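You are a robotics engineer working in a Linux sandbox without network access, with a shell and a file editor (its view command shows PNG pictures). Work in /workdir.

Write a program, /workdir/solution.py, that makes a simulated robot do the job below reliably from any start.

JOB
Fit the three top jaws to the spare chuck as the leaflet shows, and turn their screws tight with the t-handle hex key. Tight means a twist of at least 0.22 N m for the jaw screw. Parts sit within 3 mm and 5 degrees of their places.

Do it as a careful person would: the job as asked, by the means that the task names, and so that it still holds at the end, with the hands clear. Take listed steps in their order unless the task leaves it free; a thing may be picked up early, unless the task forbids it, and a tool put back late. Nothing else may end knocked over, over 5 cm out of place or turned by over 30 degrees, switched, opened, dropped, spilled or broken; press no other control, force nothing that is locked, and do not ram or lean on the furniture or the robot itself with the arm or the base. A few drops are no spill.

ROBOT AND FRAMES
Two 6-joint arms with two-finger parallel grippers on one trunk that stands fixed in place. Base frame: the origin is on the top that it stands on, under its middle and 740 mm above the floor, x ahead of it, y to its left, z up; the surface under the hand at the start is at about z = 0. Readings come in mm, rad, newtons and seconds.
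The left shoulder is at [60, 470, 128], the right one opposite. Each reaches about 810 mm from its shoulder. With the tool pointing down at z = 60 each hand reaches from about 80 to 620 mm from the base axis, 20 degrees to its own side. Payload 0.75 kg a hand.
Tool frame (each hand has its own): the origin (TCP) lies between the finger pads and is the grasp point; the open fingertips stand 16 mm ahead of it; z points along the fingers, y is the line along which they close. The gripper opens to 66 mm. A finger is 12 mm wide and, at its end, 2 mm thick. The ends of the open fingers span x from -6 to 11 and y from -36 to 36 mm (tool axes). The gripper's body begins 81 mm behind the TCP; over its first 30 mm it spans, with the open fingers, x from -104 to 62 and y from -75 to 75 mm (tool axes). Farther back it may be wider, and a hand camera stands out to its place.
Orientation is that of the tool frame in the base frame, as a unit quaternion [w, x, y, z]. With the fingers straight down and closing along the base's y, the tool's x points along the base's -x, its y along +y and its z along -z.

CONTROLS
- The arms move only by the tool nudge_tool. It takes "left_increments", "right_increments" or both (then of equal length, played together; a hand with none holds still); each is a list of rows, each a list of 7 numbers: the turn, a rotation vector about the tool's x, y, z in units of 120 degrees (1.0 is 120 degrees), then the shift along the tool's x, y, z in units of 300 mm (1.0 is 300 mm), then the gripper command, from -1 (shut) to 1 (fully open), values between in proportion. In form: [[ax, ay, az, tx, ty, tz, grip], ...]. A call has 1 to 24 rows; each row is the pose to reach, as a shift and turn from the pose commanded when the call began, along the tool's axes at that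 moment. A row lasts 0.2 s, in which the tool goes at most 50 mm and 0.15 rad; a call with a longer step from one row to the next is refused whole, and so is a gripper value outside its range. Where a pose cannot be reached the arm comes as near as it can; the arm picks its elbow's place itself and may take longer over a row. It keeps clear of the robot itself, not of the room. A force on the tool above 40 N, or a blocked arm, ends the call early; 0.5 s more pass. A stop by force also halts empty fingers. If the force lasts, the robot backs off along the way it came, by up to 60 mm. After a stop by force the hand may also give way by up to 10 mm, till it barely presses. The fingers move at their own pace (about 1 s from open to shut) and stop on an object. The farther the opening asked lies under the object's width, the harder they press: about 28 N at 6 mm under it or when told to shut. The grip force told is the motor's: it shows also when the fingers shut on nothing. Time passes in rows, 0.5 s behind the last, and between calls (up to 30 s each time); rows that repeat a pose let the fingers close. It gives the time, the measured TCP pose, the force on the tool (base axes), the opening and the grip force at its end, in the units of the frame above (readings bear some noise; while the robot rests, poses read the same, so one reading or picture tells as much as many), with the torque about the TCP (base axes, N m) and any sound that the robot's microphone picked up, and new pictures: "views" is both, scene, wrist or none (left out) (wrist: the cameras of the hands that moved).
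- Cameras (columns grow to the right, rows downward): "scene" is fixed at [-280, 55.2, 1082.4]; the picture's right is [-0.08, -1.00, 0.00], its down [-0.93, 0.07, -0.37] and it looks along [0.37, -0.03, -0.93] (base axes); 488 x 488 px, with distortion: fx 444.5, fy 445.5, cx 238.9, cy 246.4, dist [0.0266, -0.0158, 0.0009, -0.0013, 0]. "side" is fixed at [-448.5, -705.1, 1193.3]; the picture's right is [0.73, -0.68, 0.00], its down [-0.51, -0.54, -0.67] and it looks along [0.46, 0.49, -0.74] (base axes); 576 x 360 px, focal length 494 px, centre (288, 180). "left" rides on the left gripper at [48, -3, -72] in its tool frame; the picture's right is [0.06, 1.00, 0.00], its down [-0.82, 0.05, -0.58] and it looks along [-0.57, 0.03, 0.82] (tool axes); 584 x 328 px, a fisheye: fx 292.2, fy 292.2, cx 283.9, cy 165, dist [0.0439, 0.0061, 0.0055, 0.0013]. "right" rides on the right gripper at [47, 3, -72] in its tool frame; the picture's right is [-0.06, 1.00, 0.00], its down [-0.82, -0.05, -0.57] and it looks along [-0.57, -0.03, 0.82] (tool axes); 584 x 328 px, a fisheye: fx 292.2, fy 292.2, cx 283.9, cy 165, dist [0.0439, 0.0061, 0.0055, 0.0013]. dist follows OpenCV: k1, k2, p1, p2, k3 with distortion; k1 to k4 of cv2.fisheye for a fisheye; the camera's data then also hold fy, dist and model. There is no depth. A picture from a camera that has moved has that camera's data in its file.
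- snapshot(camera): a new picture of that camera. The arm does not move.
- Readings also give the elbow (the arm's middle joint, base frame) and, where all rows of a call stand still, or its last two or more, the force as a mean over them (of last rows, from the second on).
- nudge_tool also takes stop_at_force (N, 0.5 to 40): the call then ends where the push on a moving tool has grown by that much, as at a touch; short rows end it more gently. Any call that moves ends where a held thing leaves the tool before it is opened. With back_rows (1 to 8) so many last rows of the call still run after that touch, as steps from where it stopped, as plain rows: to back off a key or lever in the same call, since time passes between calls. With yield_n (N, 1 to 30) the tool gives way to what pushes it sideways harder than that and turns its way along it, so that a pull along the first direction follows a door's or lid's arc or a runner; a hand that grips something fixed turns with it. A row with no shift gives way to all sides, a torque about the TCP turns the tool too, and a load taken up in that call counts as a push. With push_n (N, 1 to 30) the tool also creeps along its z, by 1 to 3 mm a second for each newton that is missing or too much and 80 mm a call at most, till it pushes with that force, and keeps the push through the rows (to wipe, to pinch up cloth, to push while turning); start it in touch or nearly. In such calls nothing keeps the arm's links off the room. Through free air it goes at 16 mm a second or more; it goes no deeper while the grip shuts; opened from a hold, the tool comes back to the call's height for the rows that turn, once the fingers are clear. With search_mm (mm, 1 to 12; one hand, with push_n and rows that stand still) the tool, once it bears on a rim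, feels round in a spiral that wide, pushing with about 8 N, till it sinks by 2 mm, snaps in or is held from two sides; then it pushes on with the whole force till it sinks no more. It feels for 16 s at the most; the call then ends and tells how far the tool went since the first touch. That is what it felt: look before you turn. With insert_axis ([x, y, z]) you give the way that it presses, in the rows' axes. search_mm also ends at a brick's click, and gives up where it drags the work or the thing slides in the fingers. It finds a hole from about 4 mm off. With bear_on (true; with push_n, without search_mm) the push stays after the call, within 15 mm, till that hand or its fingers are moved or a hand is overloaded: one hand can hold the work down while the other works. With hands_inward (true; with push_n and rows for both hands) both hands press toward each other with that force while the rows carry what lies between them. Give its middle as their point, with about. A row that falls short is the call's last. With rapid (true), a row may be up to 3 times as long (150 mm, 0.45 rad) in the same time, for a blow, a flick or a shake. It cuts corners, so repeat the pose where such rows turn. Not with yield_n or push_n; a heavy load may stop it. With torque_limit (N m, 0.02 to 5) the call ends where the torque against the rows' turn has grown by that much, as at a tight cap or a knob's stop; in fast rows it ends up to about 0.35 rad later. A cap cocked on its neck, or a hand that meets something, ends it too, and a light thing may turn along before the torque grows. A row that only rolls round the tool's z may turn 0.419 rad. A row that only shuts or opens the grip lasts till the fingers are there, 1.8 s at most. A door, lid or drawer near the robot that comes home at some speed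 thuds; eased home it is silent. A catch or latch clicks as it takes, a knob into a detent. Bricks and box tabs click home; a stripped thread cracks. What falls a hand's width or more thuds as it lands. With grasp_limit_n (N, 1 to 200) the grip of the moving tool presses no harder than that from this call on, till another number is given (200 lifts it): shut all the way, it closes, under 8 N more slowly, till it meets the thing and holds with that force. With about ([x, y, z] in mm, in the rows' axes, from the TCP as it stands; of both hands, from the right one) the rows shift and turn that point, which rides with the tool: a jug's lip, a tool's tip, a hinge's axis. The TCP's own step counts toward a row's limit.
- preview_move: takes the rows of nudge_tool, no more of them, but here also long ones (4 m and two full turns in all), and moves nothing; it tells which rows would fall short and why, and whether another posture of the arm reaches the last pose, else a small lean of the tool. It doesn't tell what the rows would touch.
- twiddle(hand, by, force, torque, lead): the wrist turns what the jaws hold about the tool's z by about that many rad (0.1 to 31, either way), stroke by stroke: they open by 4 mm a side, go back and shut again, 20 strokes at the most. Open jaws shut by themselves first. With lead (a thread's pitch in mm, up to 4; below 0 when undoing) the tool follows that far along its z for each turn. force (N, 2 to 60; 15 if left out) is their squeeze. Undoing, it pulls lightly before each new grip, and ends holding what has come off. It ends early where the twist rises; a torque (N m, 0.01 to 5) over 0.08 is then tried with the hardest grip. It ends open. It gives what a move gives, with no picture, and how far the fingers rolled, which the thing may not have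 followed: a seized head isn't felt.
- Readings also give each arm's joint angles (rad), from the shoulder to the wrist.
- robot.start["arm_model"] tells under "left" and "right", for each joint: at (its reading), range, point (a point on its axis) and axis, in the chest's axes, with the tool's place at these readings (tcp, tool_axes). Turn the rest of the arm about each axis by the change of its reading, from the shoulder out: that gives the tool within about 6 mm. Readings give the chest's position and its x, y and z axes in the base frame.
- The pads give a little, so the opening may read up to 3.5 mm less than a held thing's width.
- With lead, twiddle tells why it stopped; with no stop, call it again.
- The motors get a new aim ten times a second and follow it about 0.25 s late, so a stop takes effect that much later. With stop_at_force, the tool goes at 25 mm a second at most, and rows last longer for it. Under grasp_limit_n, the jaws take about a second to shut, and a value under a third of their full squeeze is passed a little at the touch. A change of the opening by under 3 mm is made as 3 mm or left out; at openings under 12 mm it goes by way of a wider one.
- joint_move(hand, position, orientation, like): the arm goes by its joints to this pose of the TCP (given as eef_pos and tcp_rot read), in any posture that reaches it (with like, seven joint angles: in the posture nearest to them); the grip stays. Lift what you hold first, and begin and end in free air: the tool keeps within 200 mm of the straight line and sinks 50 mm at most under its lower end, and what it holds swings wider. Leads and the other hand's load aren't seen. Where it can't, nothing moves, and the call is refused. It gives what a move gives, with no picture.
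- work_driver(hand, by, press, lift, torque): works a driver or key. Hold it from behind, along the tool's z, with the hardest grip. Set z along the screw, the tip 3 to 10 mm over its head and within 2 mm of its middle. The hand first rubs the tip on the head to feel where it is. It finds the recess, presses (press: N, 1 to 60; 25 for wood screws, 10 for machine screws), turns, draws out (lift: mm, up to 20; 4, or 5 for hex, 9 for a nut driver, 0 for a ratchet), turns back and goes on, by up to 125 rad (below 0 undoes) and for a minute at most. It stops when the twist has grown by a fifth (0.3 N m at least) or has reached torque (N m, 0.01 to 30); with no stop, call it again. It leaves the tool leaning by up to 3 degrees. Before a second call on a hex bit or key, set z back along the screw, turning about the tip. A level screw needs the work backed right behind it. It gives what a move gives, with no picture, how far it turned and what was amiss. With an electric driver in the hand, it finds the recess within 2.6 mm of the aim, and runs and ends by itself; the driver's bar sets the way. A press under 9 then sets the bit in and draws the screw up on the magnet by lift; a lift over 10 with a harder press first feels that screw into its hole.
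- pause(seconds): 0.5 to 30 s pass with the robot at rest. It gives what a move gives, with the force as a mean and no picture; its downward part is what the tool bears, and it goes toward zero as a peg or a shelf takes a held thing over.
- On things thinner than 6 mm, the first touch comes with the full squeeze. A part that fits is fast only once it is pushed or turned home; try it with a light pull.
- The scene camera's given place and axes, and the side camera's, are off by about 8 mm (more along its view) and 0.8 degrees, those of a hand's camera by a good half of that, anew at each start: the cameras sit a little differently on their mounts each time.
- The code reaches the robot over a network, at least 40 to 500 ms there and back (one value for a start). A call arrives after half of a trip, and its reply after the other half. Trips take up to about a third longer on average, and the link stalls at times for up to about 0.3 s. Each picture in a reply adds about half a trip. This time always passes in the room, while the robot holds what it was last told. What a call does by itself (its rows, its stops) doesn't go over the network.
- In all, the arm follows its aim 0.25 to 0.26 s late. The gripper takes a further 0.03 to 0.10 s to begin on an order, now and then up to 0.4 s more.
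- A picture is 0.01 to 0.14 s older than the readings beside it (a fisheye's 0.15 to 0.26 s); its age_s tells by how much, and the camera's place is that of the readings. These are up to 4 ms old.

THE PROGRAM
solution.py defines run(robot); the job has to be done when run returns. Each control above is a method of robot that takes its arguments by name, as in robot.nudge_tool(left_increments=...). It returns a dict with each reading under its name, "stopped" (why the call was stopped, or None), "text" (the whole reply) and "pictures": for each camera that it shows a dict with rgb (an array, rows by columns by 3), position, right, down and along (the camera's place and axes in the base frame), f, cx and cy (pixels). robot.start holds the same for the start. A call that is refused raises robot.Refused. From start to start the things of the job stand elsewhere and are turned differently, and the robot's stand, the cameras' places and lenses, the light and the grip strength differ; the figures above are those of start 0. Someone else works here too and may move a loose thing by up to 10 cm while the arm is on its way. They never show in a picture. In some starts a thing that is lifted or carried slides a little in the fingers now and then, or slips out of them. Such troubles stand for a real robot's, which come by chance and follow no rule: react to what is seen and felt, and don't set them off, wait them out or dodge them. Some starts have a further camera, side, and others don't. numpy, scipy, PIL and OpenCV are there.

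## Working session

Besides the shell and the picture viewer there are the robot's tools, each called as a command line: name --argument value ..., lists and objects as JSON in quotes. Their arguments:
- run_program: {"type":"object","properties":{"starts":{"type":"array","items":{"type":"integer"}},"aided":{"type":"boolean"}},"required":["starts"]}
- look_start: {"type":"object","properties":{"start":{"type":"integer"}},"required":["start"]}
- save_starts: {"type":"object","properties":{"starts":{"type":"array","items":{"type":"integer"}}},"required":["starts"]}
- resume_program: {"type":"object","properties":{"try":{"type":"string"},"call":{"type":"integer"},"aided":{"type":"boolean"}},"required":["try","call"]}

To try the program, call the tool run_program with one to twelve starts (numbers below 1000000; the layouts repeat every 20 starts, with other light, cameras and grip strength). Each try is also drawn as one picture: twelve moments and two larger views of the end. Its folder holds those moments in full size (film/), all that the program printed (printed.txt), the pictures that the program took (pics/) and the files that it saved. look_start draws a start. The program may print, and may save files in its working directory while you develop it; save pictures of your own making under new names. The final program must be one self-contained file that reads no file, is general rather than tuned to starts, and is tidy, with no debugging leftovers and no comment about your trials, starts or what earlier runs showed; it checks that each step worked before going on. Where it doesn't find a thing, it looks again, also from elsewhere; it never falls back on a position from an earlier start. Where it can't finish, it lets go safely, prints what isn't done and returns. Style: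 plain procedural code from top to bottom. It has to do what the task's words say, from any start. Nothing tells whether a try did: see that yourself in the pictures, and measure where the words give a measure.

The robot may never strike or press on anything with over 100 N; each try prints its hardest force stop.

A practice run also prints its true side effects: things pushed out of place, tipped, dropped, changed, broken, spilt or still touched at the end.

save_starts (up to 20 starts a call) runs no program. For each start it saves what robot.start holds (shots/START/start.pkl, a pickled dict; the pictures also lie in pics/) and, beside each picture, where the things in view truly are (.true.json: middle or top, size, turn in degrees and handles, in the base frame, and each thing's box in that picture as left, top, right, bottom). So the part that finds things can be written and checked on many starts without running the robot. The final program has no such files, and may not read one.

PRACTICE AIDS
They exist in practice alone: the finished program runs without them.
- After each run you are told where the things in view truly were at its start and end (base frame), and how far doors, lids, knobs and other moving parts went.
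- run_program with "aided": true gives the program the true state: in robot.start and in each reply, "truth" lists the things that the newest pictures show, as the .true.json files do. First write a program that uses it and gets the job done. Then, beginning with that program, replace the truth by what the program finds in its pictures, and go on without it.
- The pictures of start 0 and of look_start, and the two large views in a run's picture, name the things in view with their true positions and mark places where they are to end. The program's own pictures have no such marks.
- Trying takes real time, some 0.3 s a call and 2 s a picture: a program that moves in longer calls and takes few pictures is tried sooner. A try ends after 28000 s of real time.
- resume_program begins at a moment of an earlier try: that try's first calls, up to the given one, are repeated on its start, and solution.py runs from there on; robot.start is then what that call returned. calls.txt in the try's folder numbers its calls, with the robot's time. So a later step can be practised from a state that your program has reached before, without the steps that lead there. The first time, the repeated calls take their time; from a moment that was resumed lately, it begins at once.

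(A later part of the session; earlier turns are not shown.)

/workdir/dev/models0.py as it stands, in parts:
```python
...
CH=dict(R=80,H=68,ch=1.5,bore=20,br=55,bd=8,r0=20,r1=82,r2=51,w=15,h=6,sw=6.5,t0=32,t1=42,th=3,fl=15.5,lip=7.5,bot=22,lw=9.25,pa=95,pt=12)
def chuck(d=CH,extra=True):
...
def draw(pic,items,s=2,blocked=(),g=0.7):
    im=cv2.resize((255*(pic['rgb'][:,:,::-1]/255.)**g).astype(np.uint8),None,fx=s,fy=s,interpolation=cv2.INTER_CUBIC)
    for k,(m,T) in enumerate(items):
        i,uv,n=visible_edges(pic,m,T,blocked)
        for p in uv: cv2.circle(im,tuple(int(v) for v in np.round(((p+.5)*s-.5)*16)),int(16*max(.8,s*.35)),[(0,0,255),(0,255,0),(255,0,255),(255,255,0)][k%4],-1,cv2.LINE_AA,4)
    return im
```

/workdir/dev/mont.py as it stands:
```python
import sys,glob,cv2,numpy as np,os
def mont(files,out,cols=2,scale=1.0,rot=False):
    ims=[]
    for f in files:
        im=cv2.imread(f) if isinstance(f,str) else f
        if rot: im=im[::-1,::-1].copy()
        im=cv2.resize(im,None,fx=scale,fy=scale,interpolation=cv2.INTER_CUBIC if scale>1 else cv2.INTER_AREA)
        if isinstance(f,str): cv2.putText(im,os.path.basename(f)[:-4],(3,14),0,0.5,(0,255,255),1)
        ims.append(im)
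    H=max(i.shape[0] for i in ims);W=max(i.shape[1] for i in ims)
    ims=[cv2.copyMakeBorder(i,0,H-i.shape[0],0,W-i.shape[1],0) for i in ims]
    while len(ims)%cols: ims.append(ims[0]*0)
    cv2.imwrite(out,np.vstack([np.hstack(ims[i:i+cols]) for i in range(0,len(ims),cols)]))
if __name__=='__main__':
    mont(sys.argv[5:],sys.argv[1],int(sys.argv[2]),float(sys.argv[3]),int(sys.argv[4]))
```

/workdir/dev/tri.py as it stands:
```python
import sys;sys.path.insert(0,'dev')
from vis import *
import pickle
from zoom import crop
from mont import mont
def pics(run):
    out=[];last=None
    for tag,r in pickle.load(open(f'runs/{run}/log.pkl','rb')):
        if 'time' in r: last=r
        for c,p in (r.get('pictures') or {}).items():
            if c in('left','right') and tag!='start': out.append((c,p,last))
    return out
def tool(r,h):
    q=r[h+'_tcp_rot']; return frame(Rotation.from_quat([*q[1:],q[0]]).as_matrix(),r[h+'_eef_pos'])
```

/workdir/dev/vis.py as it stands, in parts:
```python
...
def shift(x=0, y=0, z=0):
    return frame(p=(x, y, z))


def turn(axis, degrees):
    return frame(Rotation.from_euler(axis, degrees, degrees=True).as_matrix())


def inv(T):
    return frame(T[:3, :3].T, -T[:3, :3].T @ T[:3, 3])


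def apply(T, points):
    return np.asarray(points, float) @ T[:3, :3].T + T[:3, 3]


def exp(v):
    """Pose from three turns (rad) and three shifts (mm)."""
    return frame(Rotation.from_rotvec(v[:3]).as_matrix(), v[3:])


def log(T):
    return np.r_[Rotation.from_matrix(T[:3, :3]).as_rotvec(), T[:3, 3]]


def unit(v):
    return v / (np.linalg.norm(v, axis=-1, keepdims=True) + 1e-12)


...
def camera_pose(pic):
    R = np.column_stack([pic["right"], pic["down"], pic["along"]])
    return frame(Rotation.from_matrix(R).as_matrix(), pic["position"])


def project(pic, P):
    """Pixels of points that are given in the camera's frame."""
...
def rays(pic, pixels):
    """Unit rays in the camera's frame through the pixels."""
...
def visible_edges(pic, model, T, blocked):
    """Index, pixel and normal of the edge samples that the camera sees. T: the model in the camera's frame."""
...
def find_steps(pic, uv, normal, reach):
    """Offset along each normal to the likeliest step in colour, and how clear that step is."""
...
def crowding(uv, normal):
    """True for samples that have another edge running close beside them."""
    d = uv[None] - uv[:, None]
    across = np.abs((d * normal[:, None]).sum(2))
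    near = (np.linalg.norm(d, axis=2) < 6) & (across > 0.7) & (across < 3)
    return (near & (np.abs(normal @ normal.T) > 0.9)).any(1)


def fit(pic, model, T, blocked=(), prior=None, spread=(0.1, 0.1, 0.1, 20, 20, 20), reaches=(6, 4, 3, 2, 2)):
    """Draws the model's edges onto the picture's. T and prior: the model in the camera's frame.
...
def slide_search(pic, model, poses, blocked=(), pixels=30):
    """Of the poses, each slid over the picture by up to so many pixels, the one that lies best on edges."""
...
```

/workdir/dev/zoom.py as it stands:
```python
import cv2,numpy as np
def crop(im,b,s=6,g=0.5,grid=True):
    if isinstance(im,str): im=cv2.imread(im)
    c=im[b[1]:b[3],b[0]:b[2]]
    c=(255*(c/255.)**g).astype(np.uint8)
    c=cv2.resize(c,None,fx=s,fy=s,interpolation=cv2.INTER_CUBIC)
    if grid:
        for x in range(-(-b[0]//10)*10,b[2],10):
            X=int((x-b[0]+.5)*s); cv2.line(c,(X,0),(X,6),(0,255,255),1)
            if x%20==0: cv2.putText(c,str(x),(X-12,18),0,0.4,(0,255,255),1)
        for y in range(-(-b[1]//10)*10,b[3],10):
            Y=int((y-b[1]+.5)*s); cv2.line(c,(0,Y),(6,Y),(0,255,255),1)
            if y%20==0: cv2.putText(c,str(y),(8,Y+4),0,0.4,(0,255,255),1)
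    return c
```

View /workdir/v/a.png

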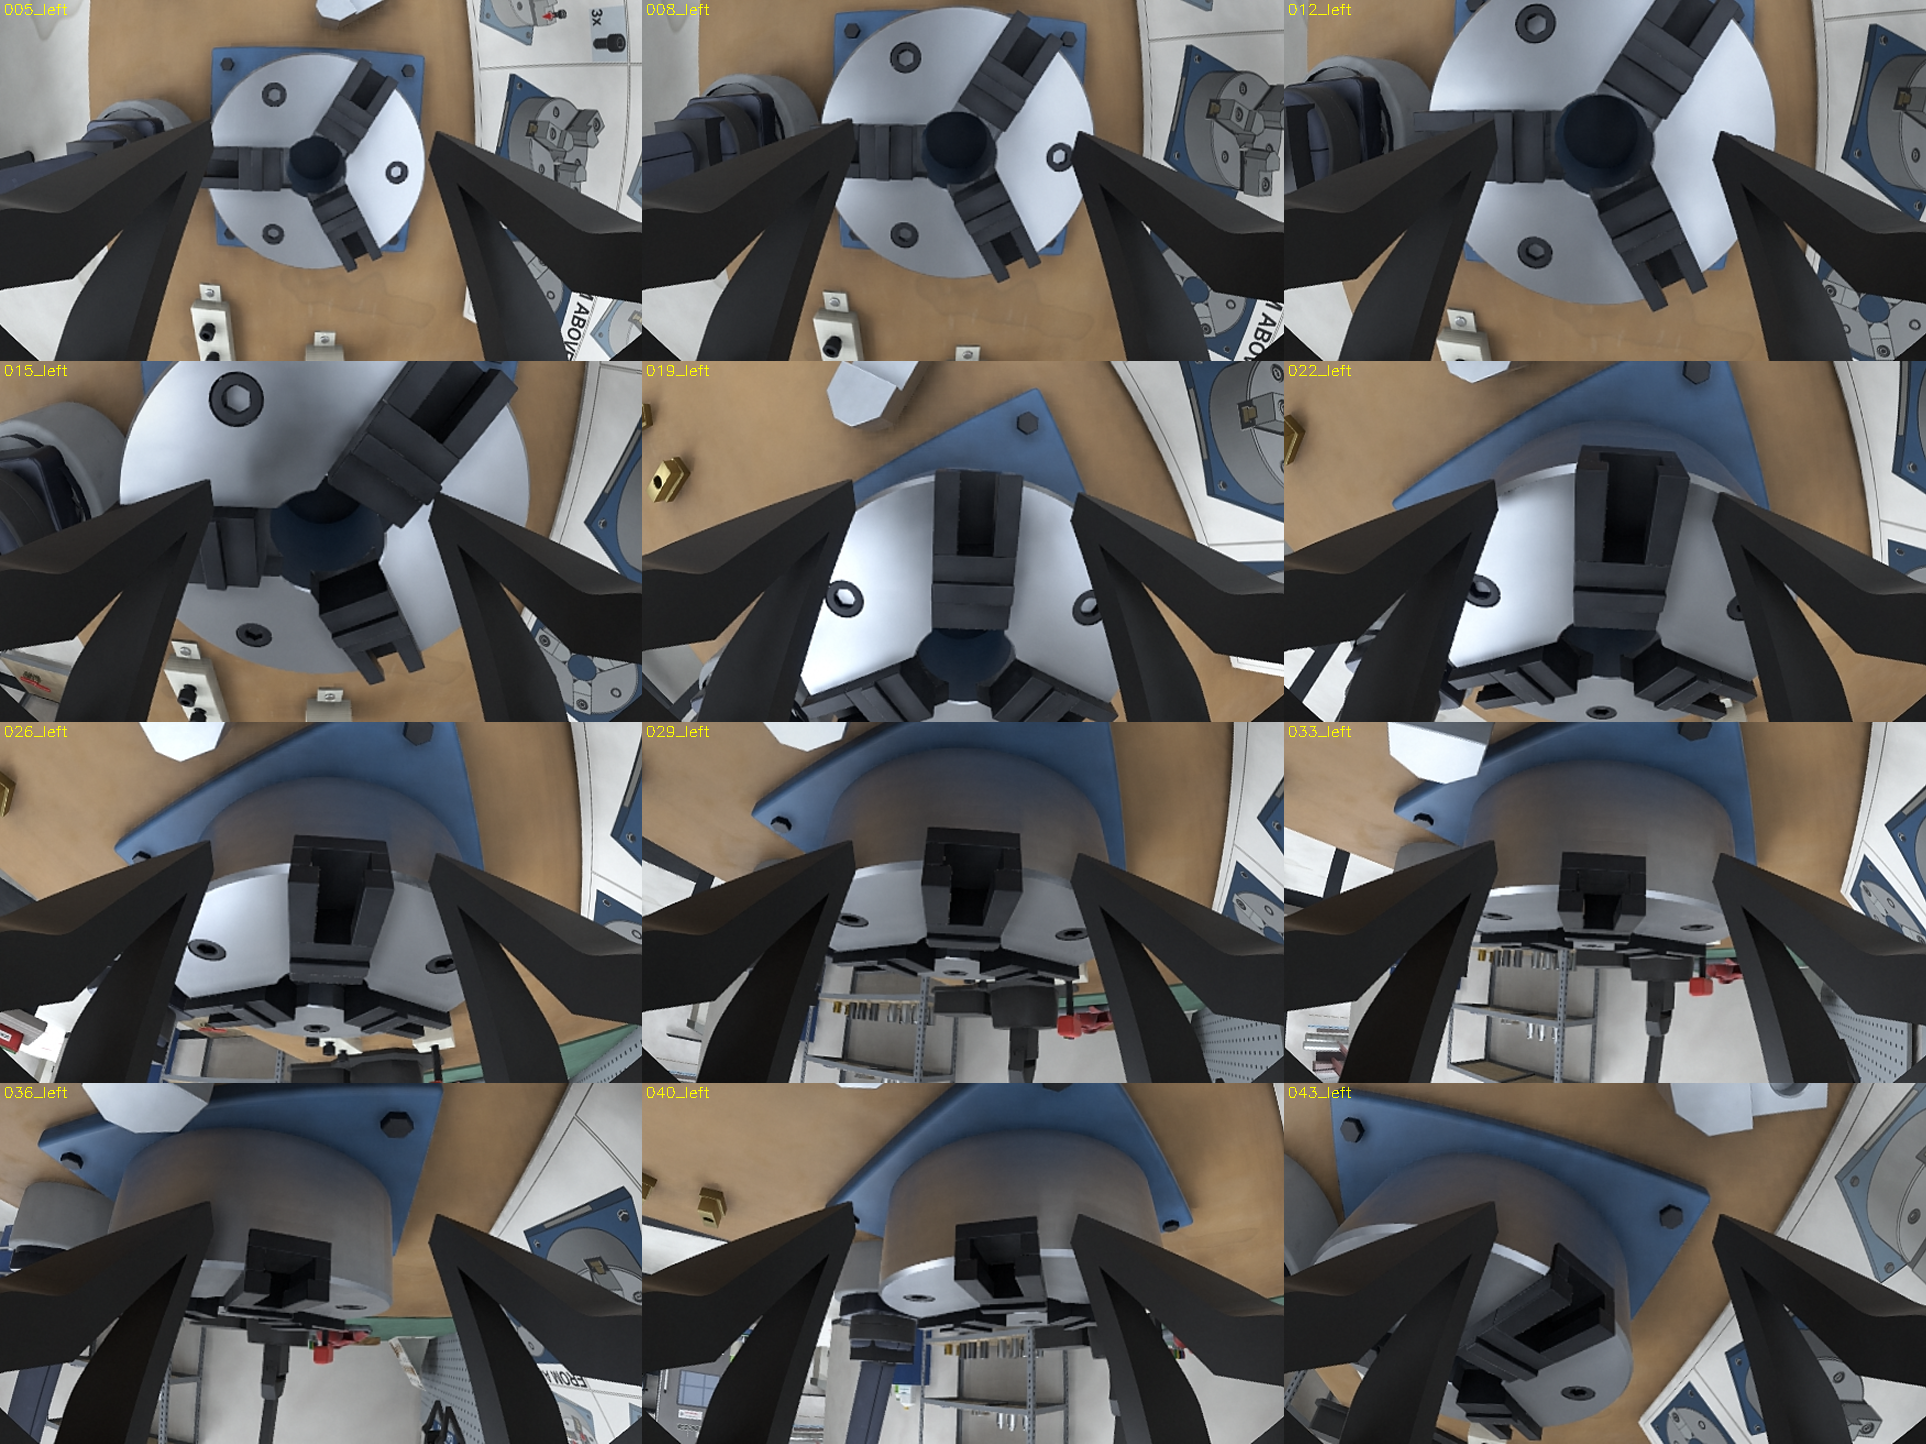

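```bash
cd /workdir && cat > dev/joint.py <<'EOF'
from tri import *
from models0 import draw
def joint(fn,d,free,items,reaches=(3,3,2,2,2,1.5),sig=2.0,verbose=True,prior=None):
    """items: list of [pic,T,blocked]"""
    d=dict(d); d0=dict(d)
    for reach in reaches:
        m=fn(d); dm=[]
        for k in free:
            e=dict(d); e[k]+=1e-3; dm.append((fn(e)['edges'][:,:3]-m['edges'][:,:3])/1e-3)
        n=len(free); A=np.eye(n)/sig**2; b=np.array([(d0[k]-d[k])/sig**2 for k in free]); keep=[];res=[]
        for it in items:
            pic,T,bl=it[:3]
            i,uv,nr=visible_edges(pic,m,T,bl)
            if len(i)<12: keep.append(None); continue
            off,cl=find_steps(pic,uv,nr,reach); w=cl*np.where(crowding(uv,nr),.2,1)/(1+(off/(.35*reach))**2)**2
            P=m['edges'][i,:3]
            J=np.column_stack([((project(pic,apply(T@exp(x),P))-uv)*nr).sum(1)/1e-4 for x in np.eye(6)*1e-4])
            K=np.column_stack([((project(pic,apply(T,P+x[i]*1e-3))-uv)*nr).sum(1)/1e-3 for x in dm]) if n else np.zeros((len(i),0))
            Hp=J.T@(w[:,None]*J)+np.diag([100,100,100,.003,.003,.003]); Hpk=J.T@(w[:,None]*K); g=J.T@(w*off)
            Hi=np.linalg.inv(Hp)
            A+=K.T@(w[:,None]*K)-Hpk.T@Hi@Hpk; b+=K.T@(w*off)-Hpk.T@Hi@g
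            keep.append((Hi,Hpk,g)); res.append(np.mean(np.minimum(2*cl,1)*(np.abs(off)<.7)))
        x=np.linalg.solve(A,b) if n else np.zeros(0)
        for k,v in zip(free,x): d[k]+=v
        for it,kp in zip(items,keep):
            if kp: it[1]=it[1]@exp(kp[0]@(kp[2]-kp[1]@x))
    if verbose:
        s=np.sqrt(np.diag(np.linalg.inv(A)))*.4
        print(' '.join(f'{k}={d[k]:.2f}({e:.2f})' for k,e in zip(free,s))); print('shares',np.round(res,2))
    return d
EOF
cat > dev/f1.py <<'EOF'
from joint import *
from models0 import *
d=dict(CH); d.update(H=75,br=57.5,r0=21,t0=31,t1=41)
m=chuck(d)
P=pics('004_start8')[:11]+pics('005_start8')[:48:6]
items=[]
for c,p,r in P:
    T0=inv(camera_pose(p))@shift(166,0,0)@turn('z',60)
    T,s=slide_search(p,m,[T0@turn('z',a)@shift(z=z) for a in (-4,0,4) for z in (-6,0,6)])
    T,sh,H=fit(p,m,T)
    W=camera_pose(p)@T@turn('z',-60)
    print(round(s,2),round(sh,2),np.round(np.degrees(log(W)[:3]),1),np.round(apply(W,[0,0,81]),1))
    items.append([p,T,()])
d=joint(chuck,d,'R ch br bd r0 r1 r2 h sw t0 t1 th fl lip bot lw'.split(),items,reaches=(4,4,3,3,3,2,2,2,1.5,1.5))
pickle.dump((d,items),open('v/ch.pkl','wb'))
m=chuck(d)
mont([draw(p,[(m,T)],s=2) for p,T,_ in items[3:11:1]][:6],'v/a.png',2,0.85)
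EOF
python3 dev/f1.py
```

```text
0.51 0.7 [ 0.2 -1.5  1.3] [167.5   1.4  82.4]
0.4 0.66 [ 0.2 -1.5  1.1] [166.1   1.   81.9]
0.34 0.57 [ 0.2 -1.4  1. ] [165.1   0.7  81.7]
0.25 0.36 [-1.2 -1.3  0.5] [164.5   5.6  81.1]
0.36 0.42 [ 0.4 -0.5  0.9] [165.9  -1.2  80.8]
0.35 0.53 [ 0.1 -0.8  0.9] [166.1   0.7  80.6]
0.41 0.58 [ 0.4 -0.3  0.8] [166.6   1.9  79. ]
0.45 0.55 [ 0.7 -0.9  0.6] [165.6   2.7  76.4]
0.53 0.53 [-0.1  0.3  0.7] [166.   4.  75.]
0.37 0.49 [ 1.3 -0.5  2.6] [166.6   2.3  75.6]
0.46 0.57 [ 1.9 -0.2  0. ] [164.8   1.5  74.7]
0.4 0.63 [ 0.1 -1.3  1.1] [166.4   1.3  81.5]
0.39 0.63 [ 0.1 -1.3  1.1] [166.2   1.6  82. ]
0.38 0.61 [ 0.1 -1.3  1.1] [166.1   1.5  81.6]
0.39 0.53 [-0.4 -0.   0.8] [166.5   2.4  83.3]
0.38 0.61 [-0.  -1.3  1.1] [166.2   1.3  81.7]
0.4 0.62 [ 0.1 -1.3  1.1] [166.3   1.6  81.8]
0.39 0.62 [ 0.1 -1.3  1.1] [166.2   1.8  81.6]
0.39 0.62 [-0.  -1.2  1.1] [166.2   1.4  81.6]
R=80.65(0.04) ch=-0.17(0.03) br=57.50(0.80) bd=8.00(0.80) r0=21.75(0.05) r1=83.00(0.04) r2=53.83(0.03) h=7.91(0.03) sw=6.53(0.01) t0=31.40(0.15) t1=41.75(0.07) th=2.36(0.04) fl=15.45(0.05) lip=7.50(0.80) bot=21.79(0.04) lw=9.19(0.04)
shares [0.75 0.67 0.58 0.31 0.57 0.66 0.67 0.62 0.46 0.55 0.56 0.6  0.64 0.58
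 0.58 0.57 0.63 0.6  0.59]
```

View /workdir/v/a.png

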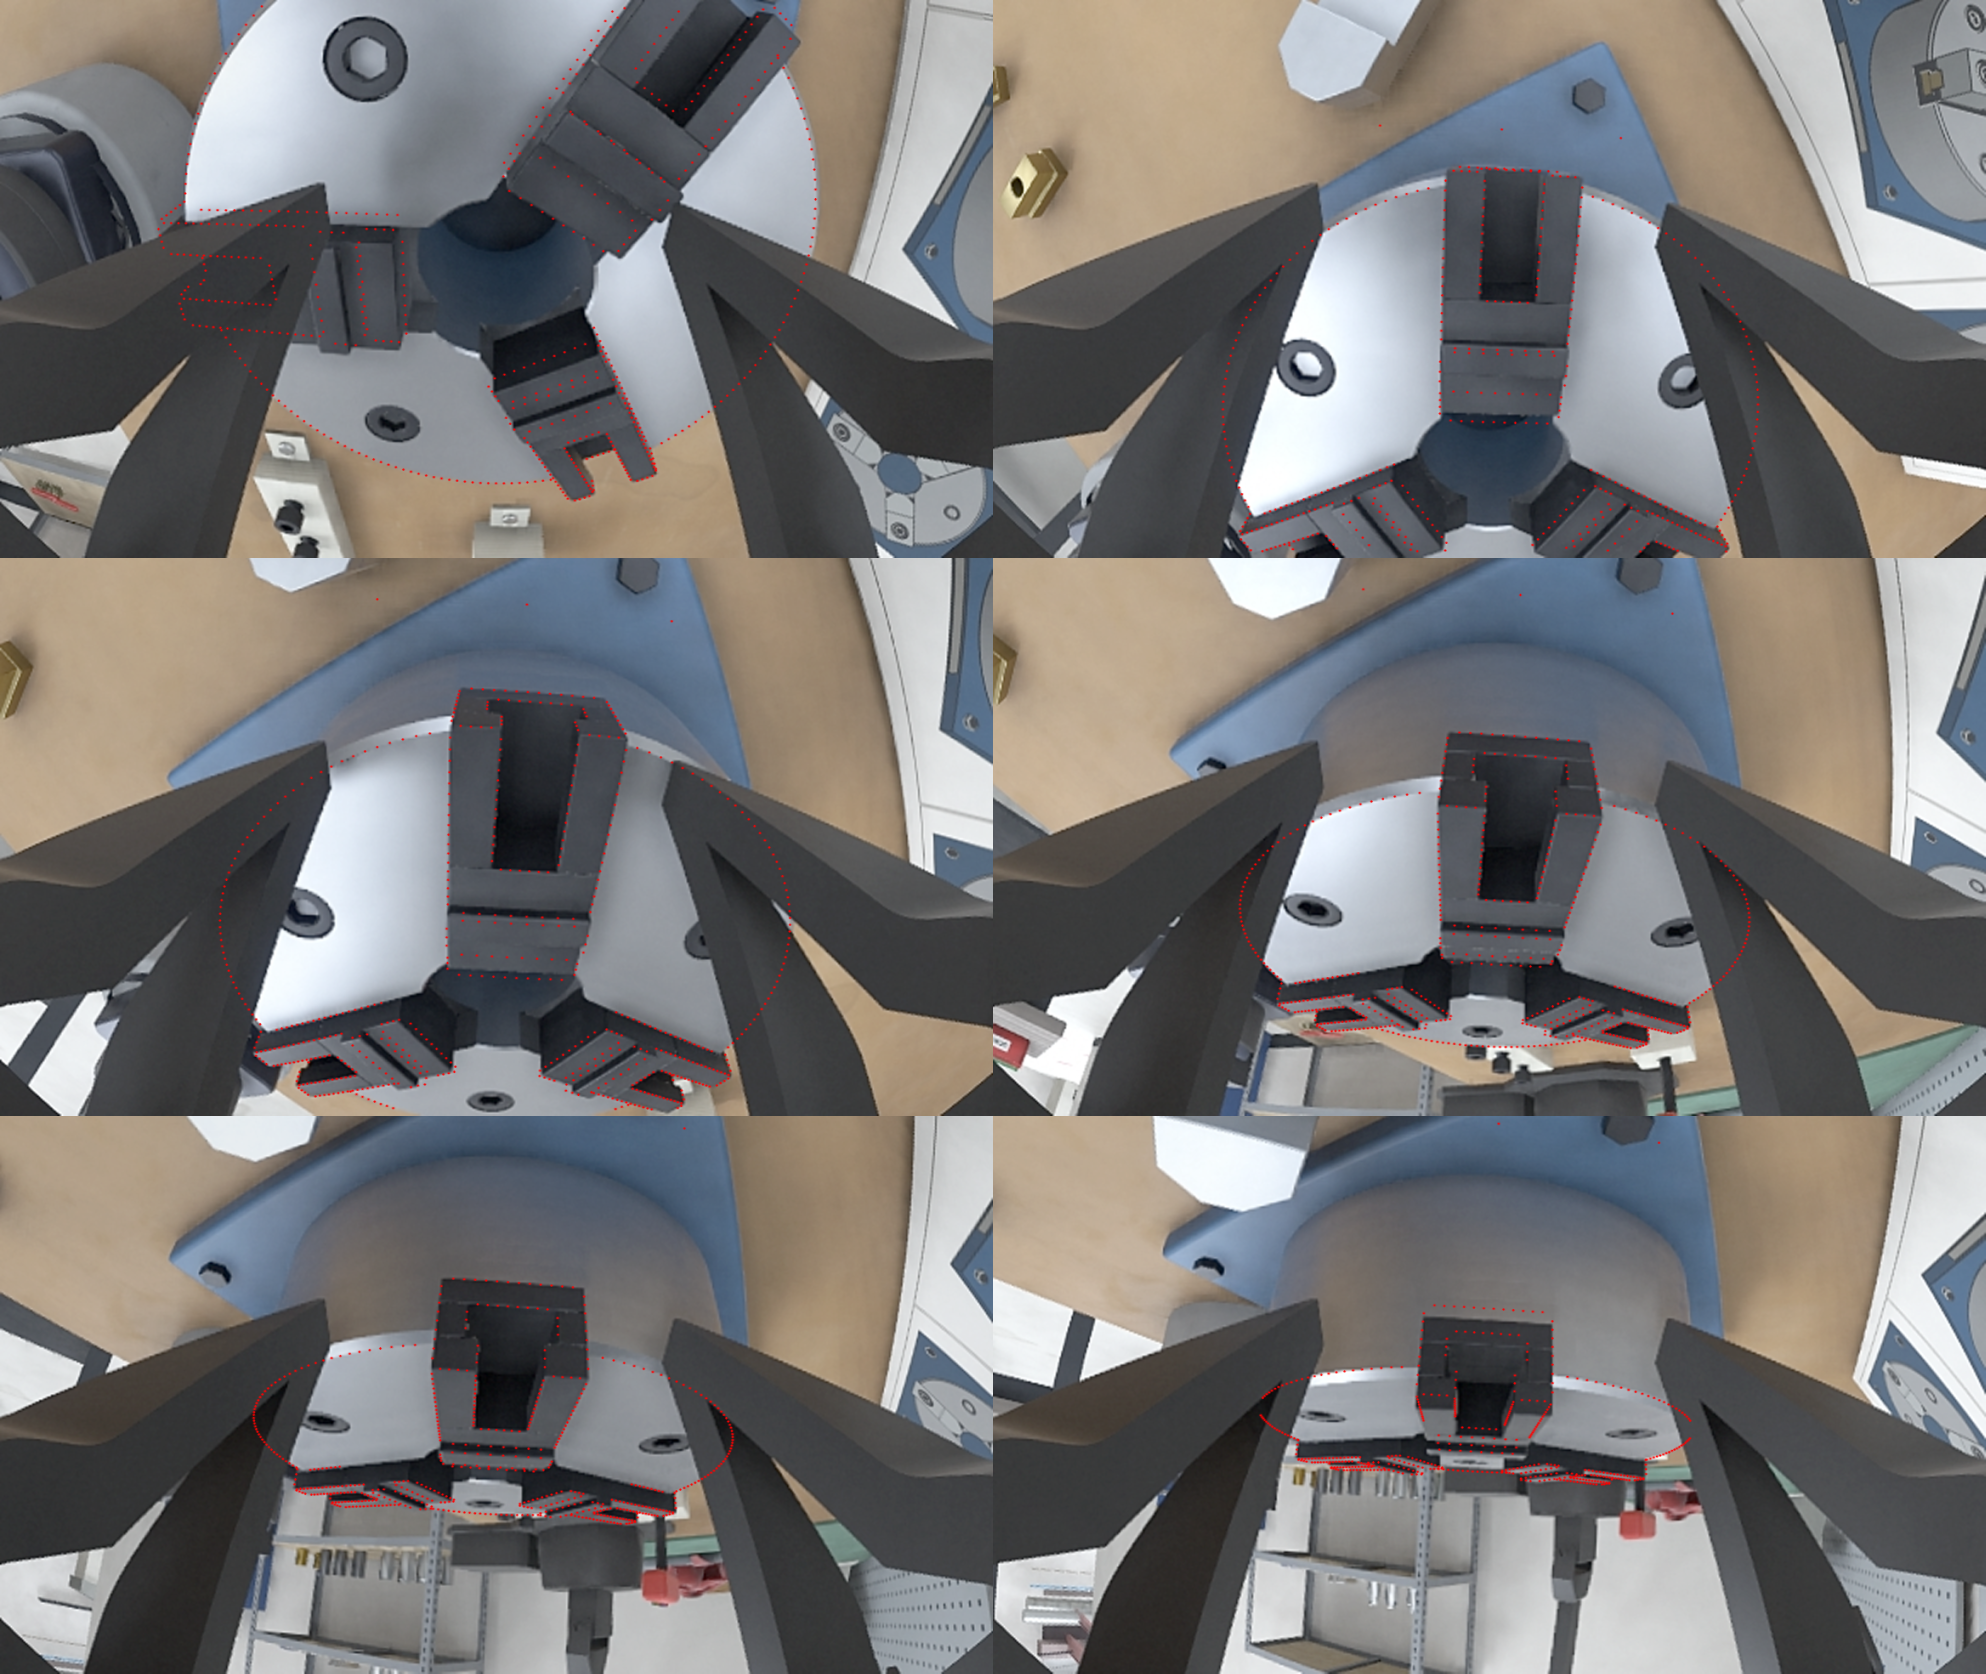

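```bash
cd /workdir && cat > dev/t.py <<'EOF'
from tri import *
P=pics('006_start8')
ims=[]
for k in (0,2,4,6):
    c,p,r=P[k]; print(c,r[c+'_width'])
    ims.append(crop(p['rgb'][:,:,::-1].copy(),(0,60,584,328),s=1.7,g=0.45))
for k in (-4,-3,-2,-1):
    c,p,r=P[k]; print(c,r['left_width'])
    ims.append(crop(p['rgb'][:,:,::-1].copy(),(0,0,584,328),s=1.7,g=0.55))
mont(ims,'v/a.png',2,1)
EOF
python3 dev/t.py
```

```text
left 66.0
left 40.1
left 16.1
left 0.0
right 65.5
right 65.5
right 0.0
right 0.0
```

View /workdir/v/a.png

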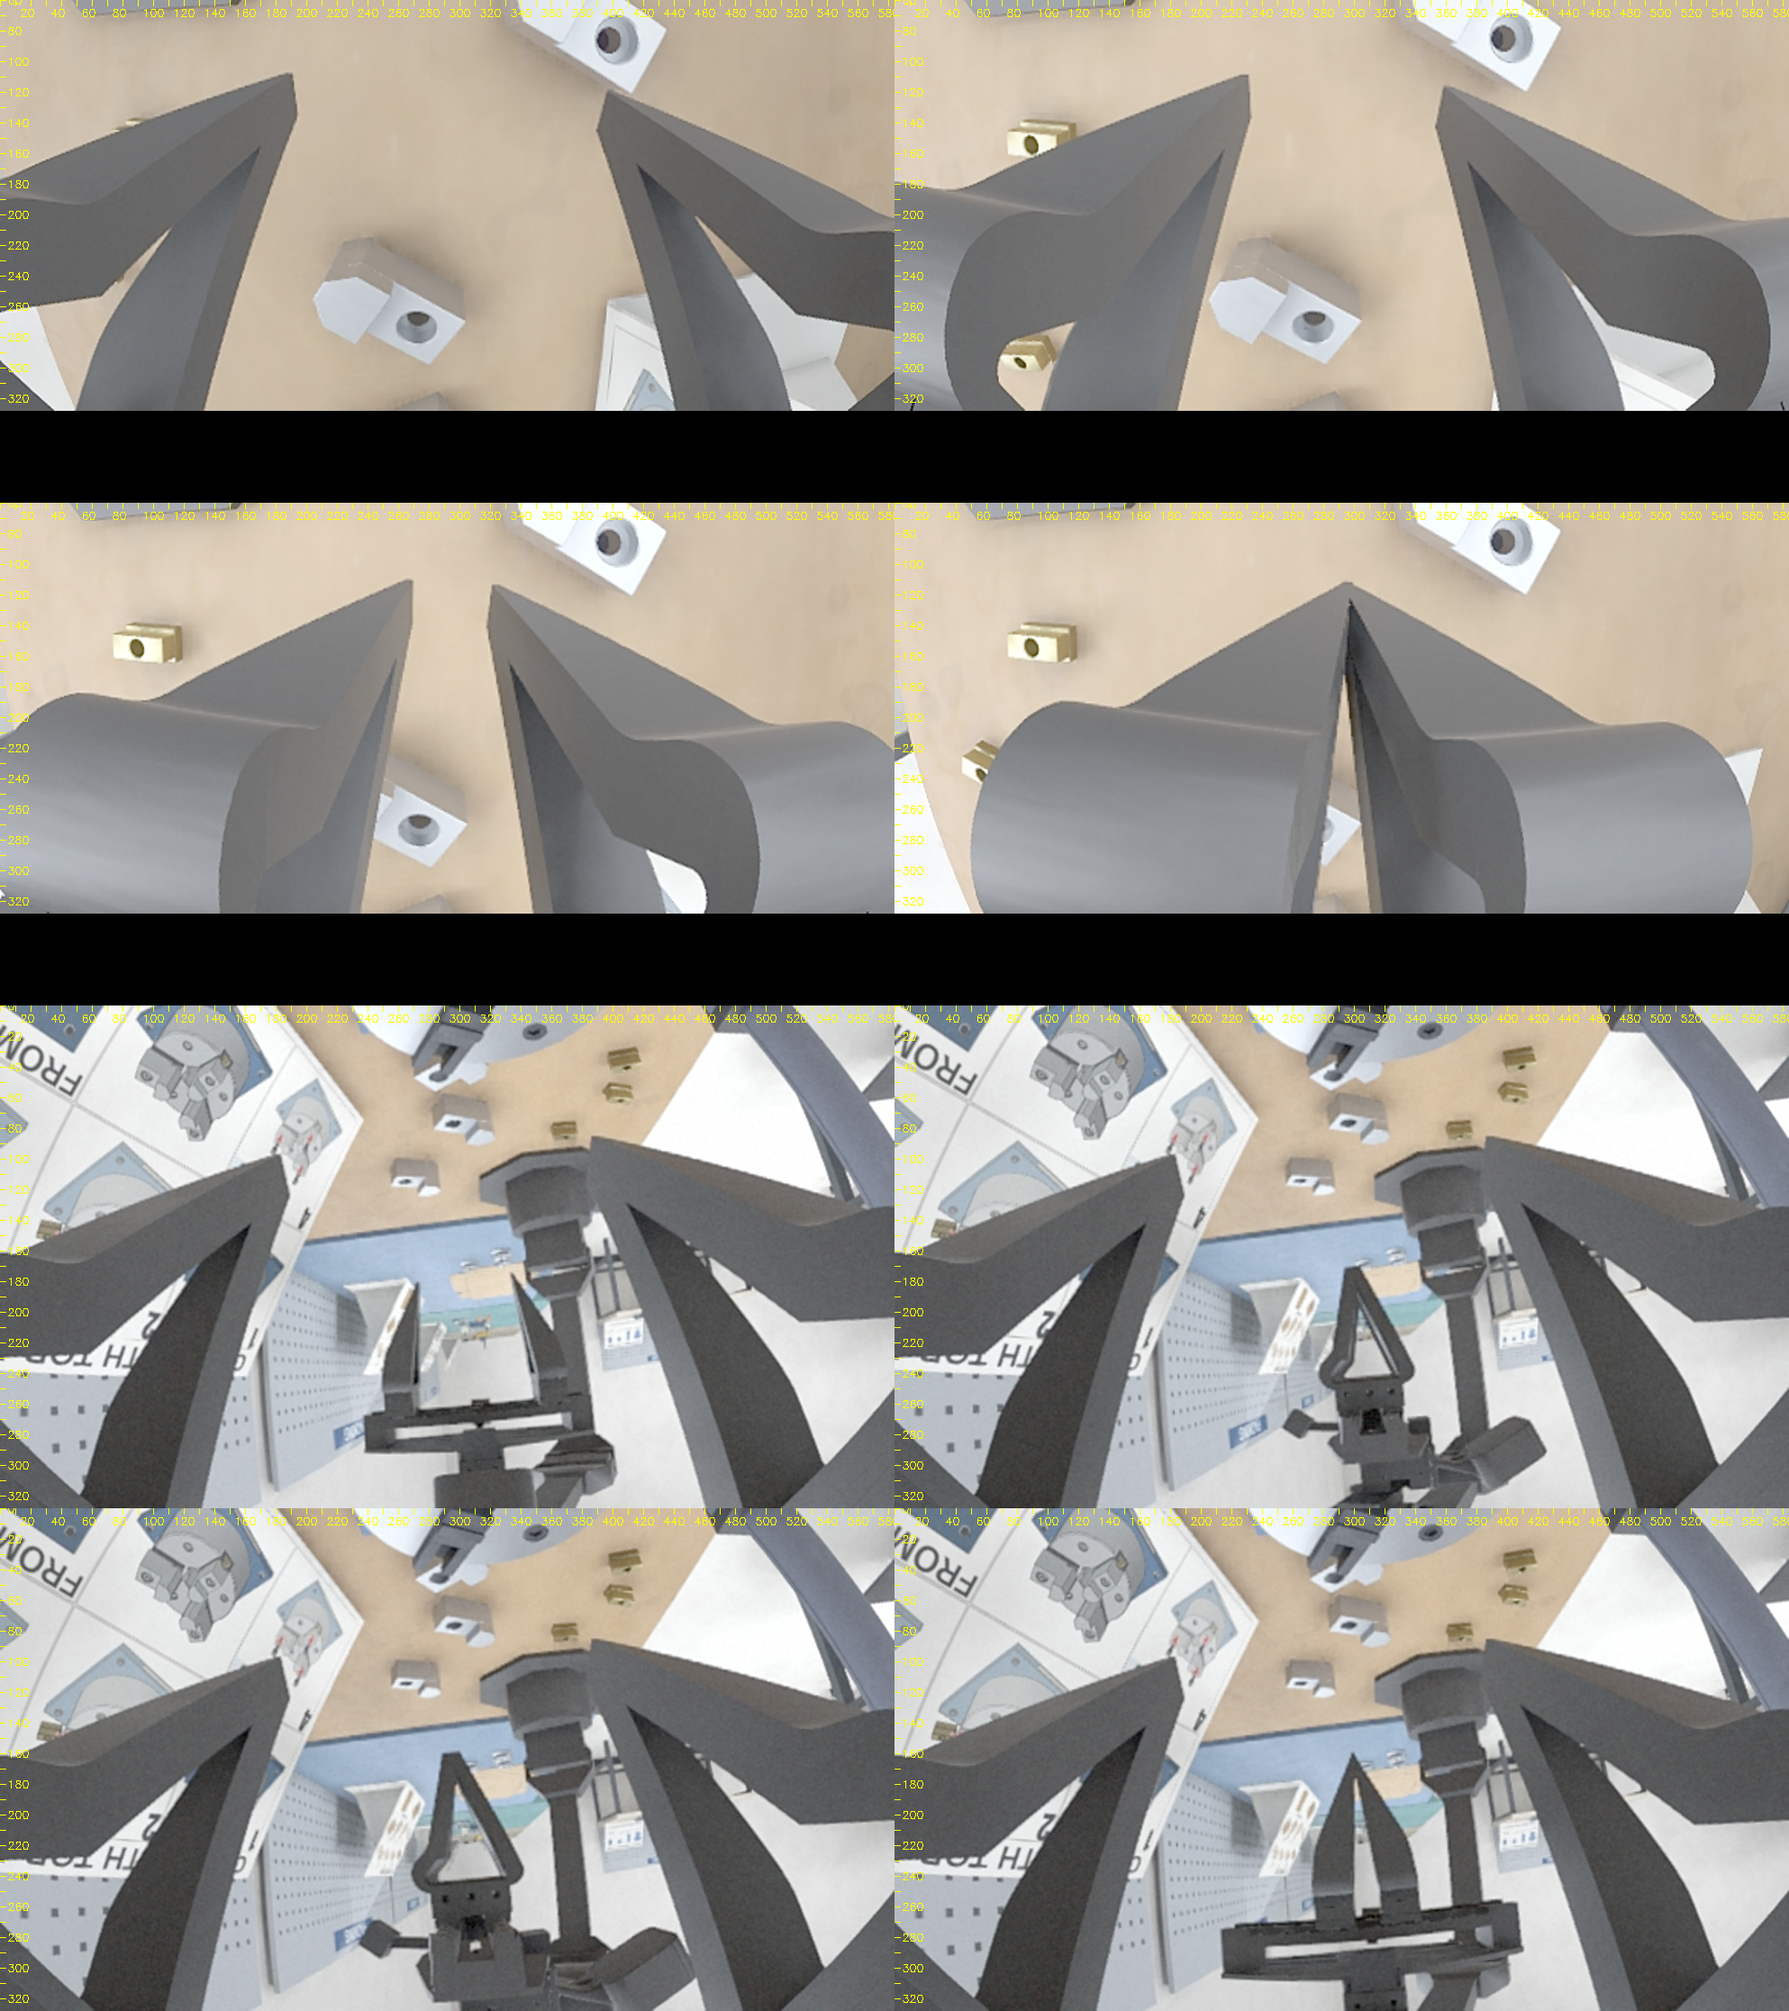

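```bash
cd /workdir && cat > dev/f2.py <<'EOF'
from joint import *
from scipy.optimize import least_squares
P=pics('006_start8')
c,p,r=P[0]; M=inv(tool(r,'left'))@camera_pose(p)
obs={66:[[(191,108),(194,134),(0,177),(134,328),(170,156)],[(397,119),(390,145),(560,197),(443,328),(417,167)]],
40.1:[[(231,108.5),(232.5,136),(55,180),(185,328),(215,158)],[(359,116),(353.5,142),(535,200),(395,328),(374,165)]],
16.1:[[(268.5,110.5),(269,137),(105,187),(233,328),(259,161)],[(321.5,113.5),(318,140),(490,200),(349,328),(333,164)]]}
def res(x):
    T=inv(M@exp(x[:6])); a,b,e=x[6:9],x[9:12],x[12:15]; c=np.r_[x[15:17],-40]; d=np.r_[x[17:19],-40]
    out=[]
    for w,o in obs.items():
        for s,q in zip((-1,1),o):
            f=lambda v: apply(T,(v+[0,w/2,0])*[1,s,1])
            for v,k in ((a,0),(b,1),(e,4)): out+=list(project(p,f(v))-q[k])
            for u,v,k in ((a,c,2),(b,d,3)):
                out.append(292*unit(np.cross(f(u),f(v)))@rays(p,[q[k]])[0])
    return np.r_[out,x[:3]/.007,x[3:6]/4]
x0=np.r_[np.zeros(6),5,0,16,-5,0,16,0,0,0,22,10,-22,2]
s=least_squares(res,x0); print(np.round(s.x[:6],3)); print(np.round(s.x[6:],2)); print(np.round(s.fun,1))
EOF
python3 dev/f2.py; python3 dev/mont.py v/a.png 4 0.8 0 shots/{0,1,2,3,4,5,6,7}/pics/000_left.png shots/{0,1,2,3,4,5,6,7}/pics/000_right.png
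```

```text
[-0.000e+00  0.000e+00  3.000e-03 -3.791e+00 -1.880e-01 -1.280e-01]
[ 10.1    0.25  12.5    0.94  -0.08  11.6    3.94   1.91  -6.1   19.56
  26.16 -18.95   5.5 ]
[-0.1 -0.2 -0.1  0.4 -0.1  0.   1.4 -1.2 -0.6  0.3 -0.2 -0.6 -0.8  0.7
  1.8 -1.8 -0.2  0.3 -0.1 -0.2  0.1  0.  -0.3 -1.   0.1  0.   0.1  0.
  0.9  0.6 -0.7  0.5  0.7 -0.1  0.2  0.4  0.3 -0.9 -0.3  1.2  0.7 -0.1
  0.1 -0.1  0.1 -0.4 -0.   0.2 -0.   0.1  0.4 -0.9 -0.  -0. ]
```

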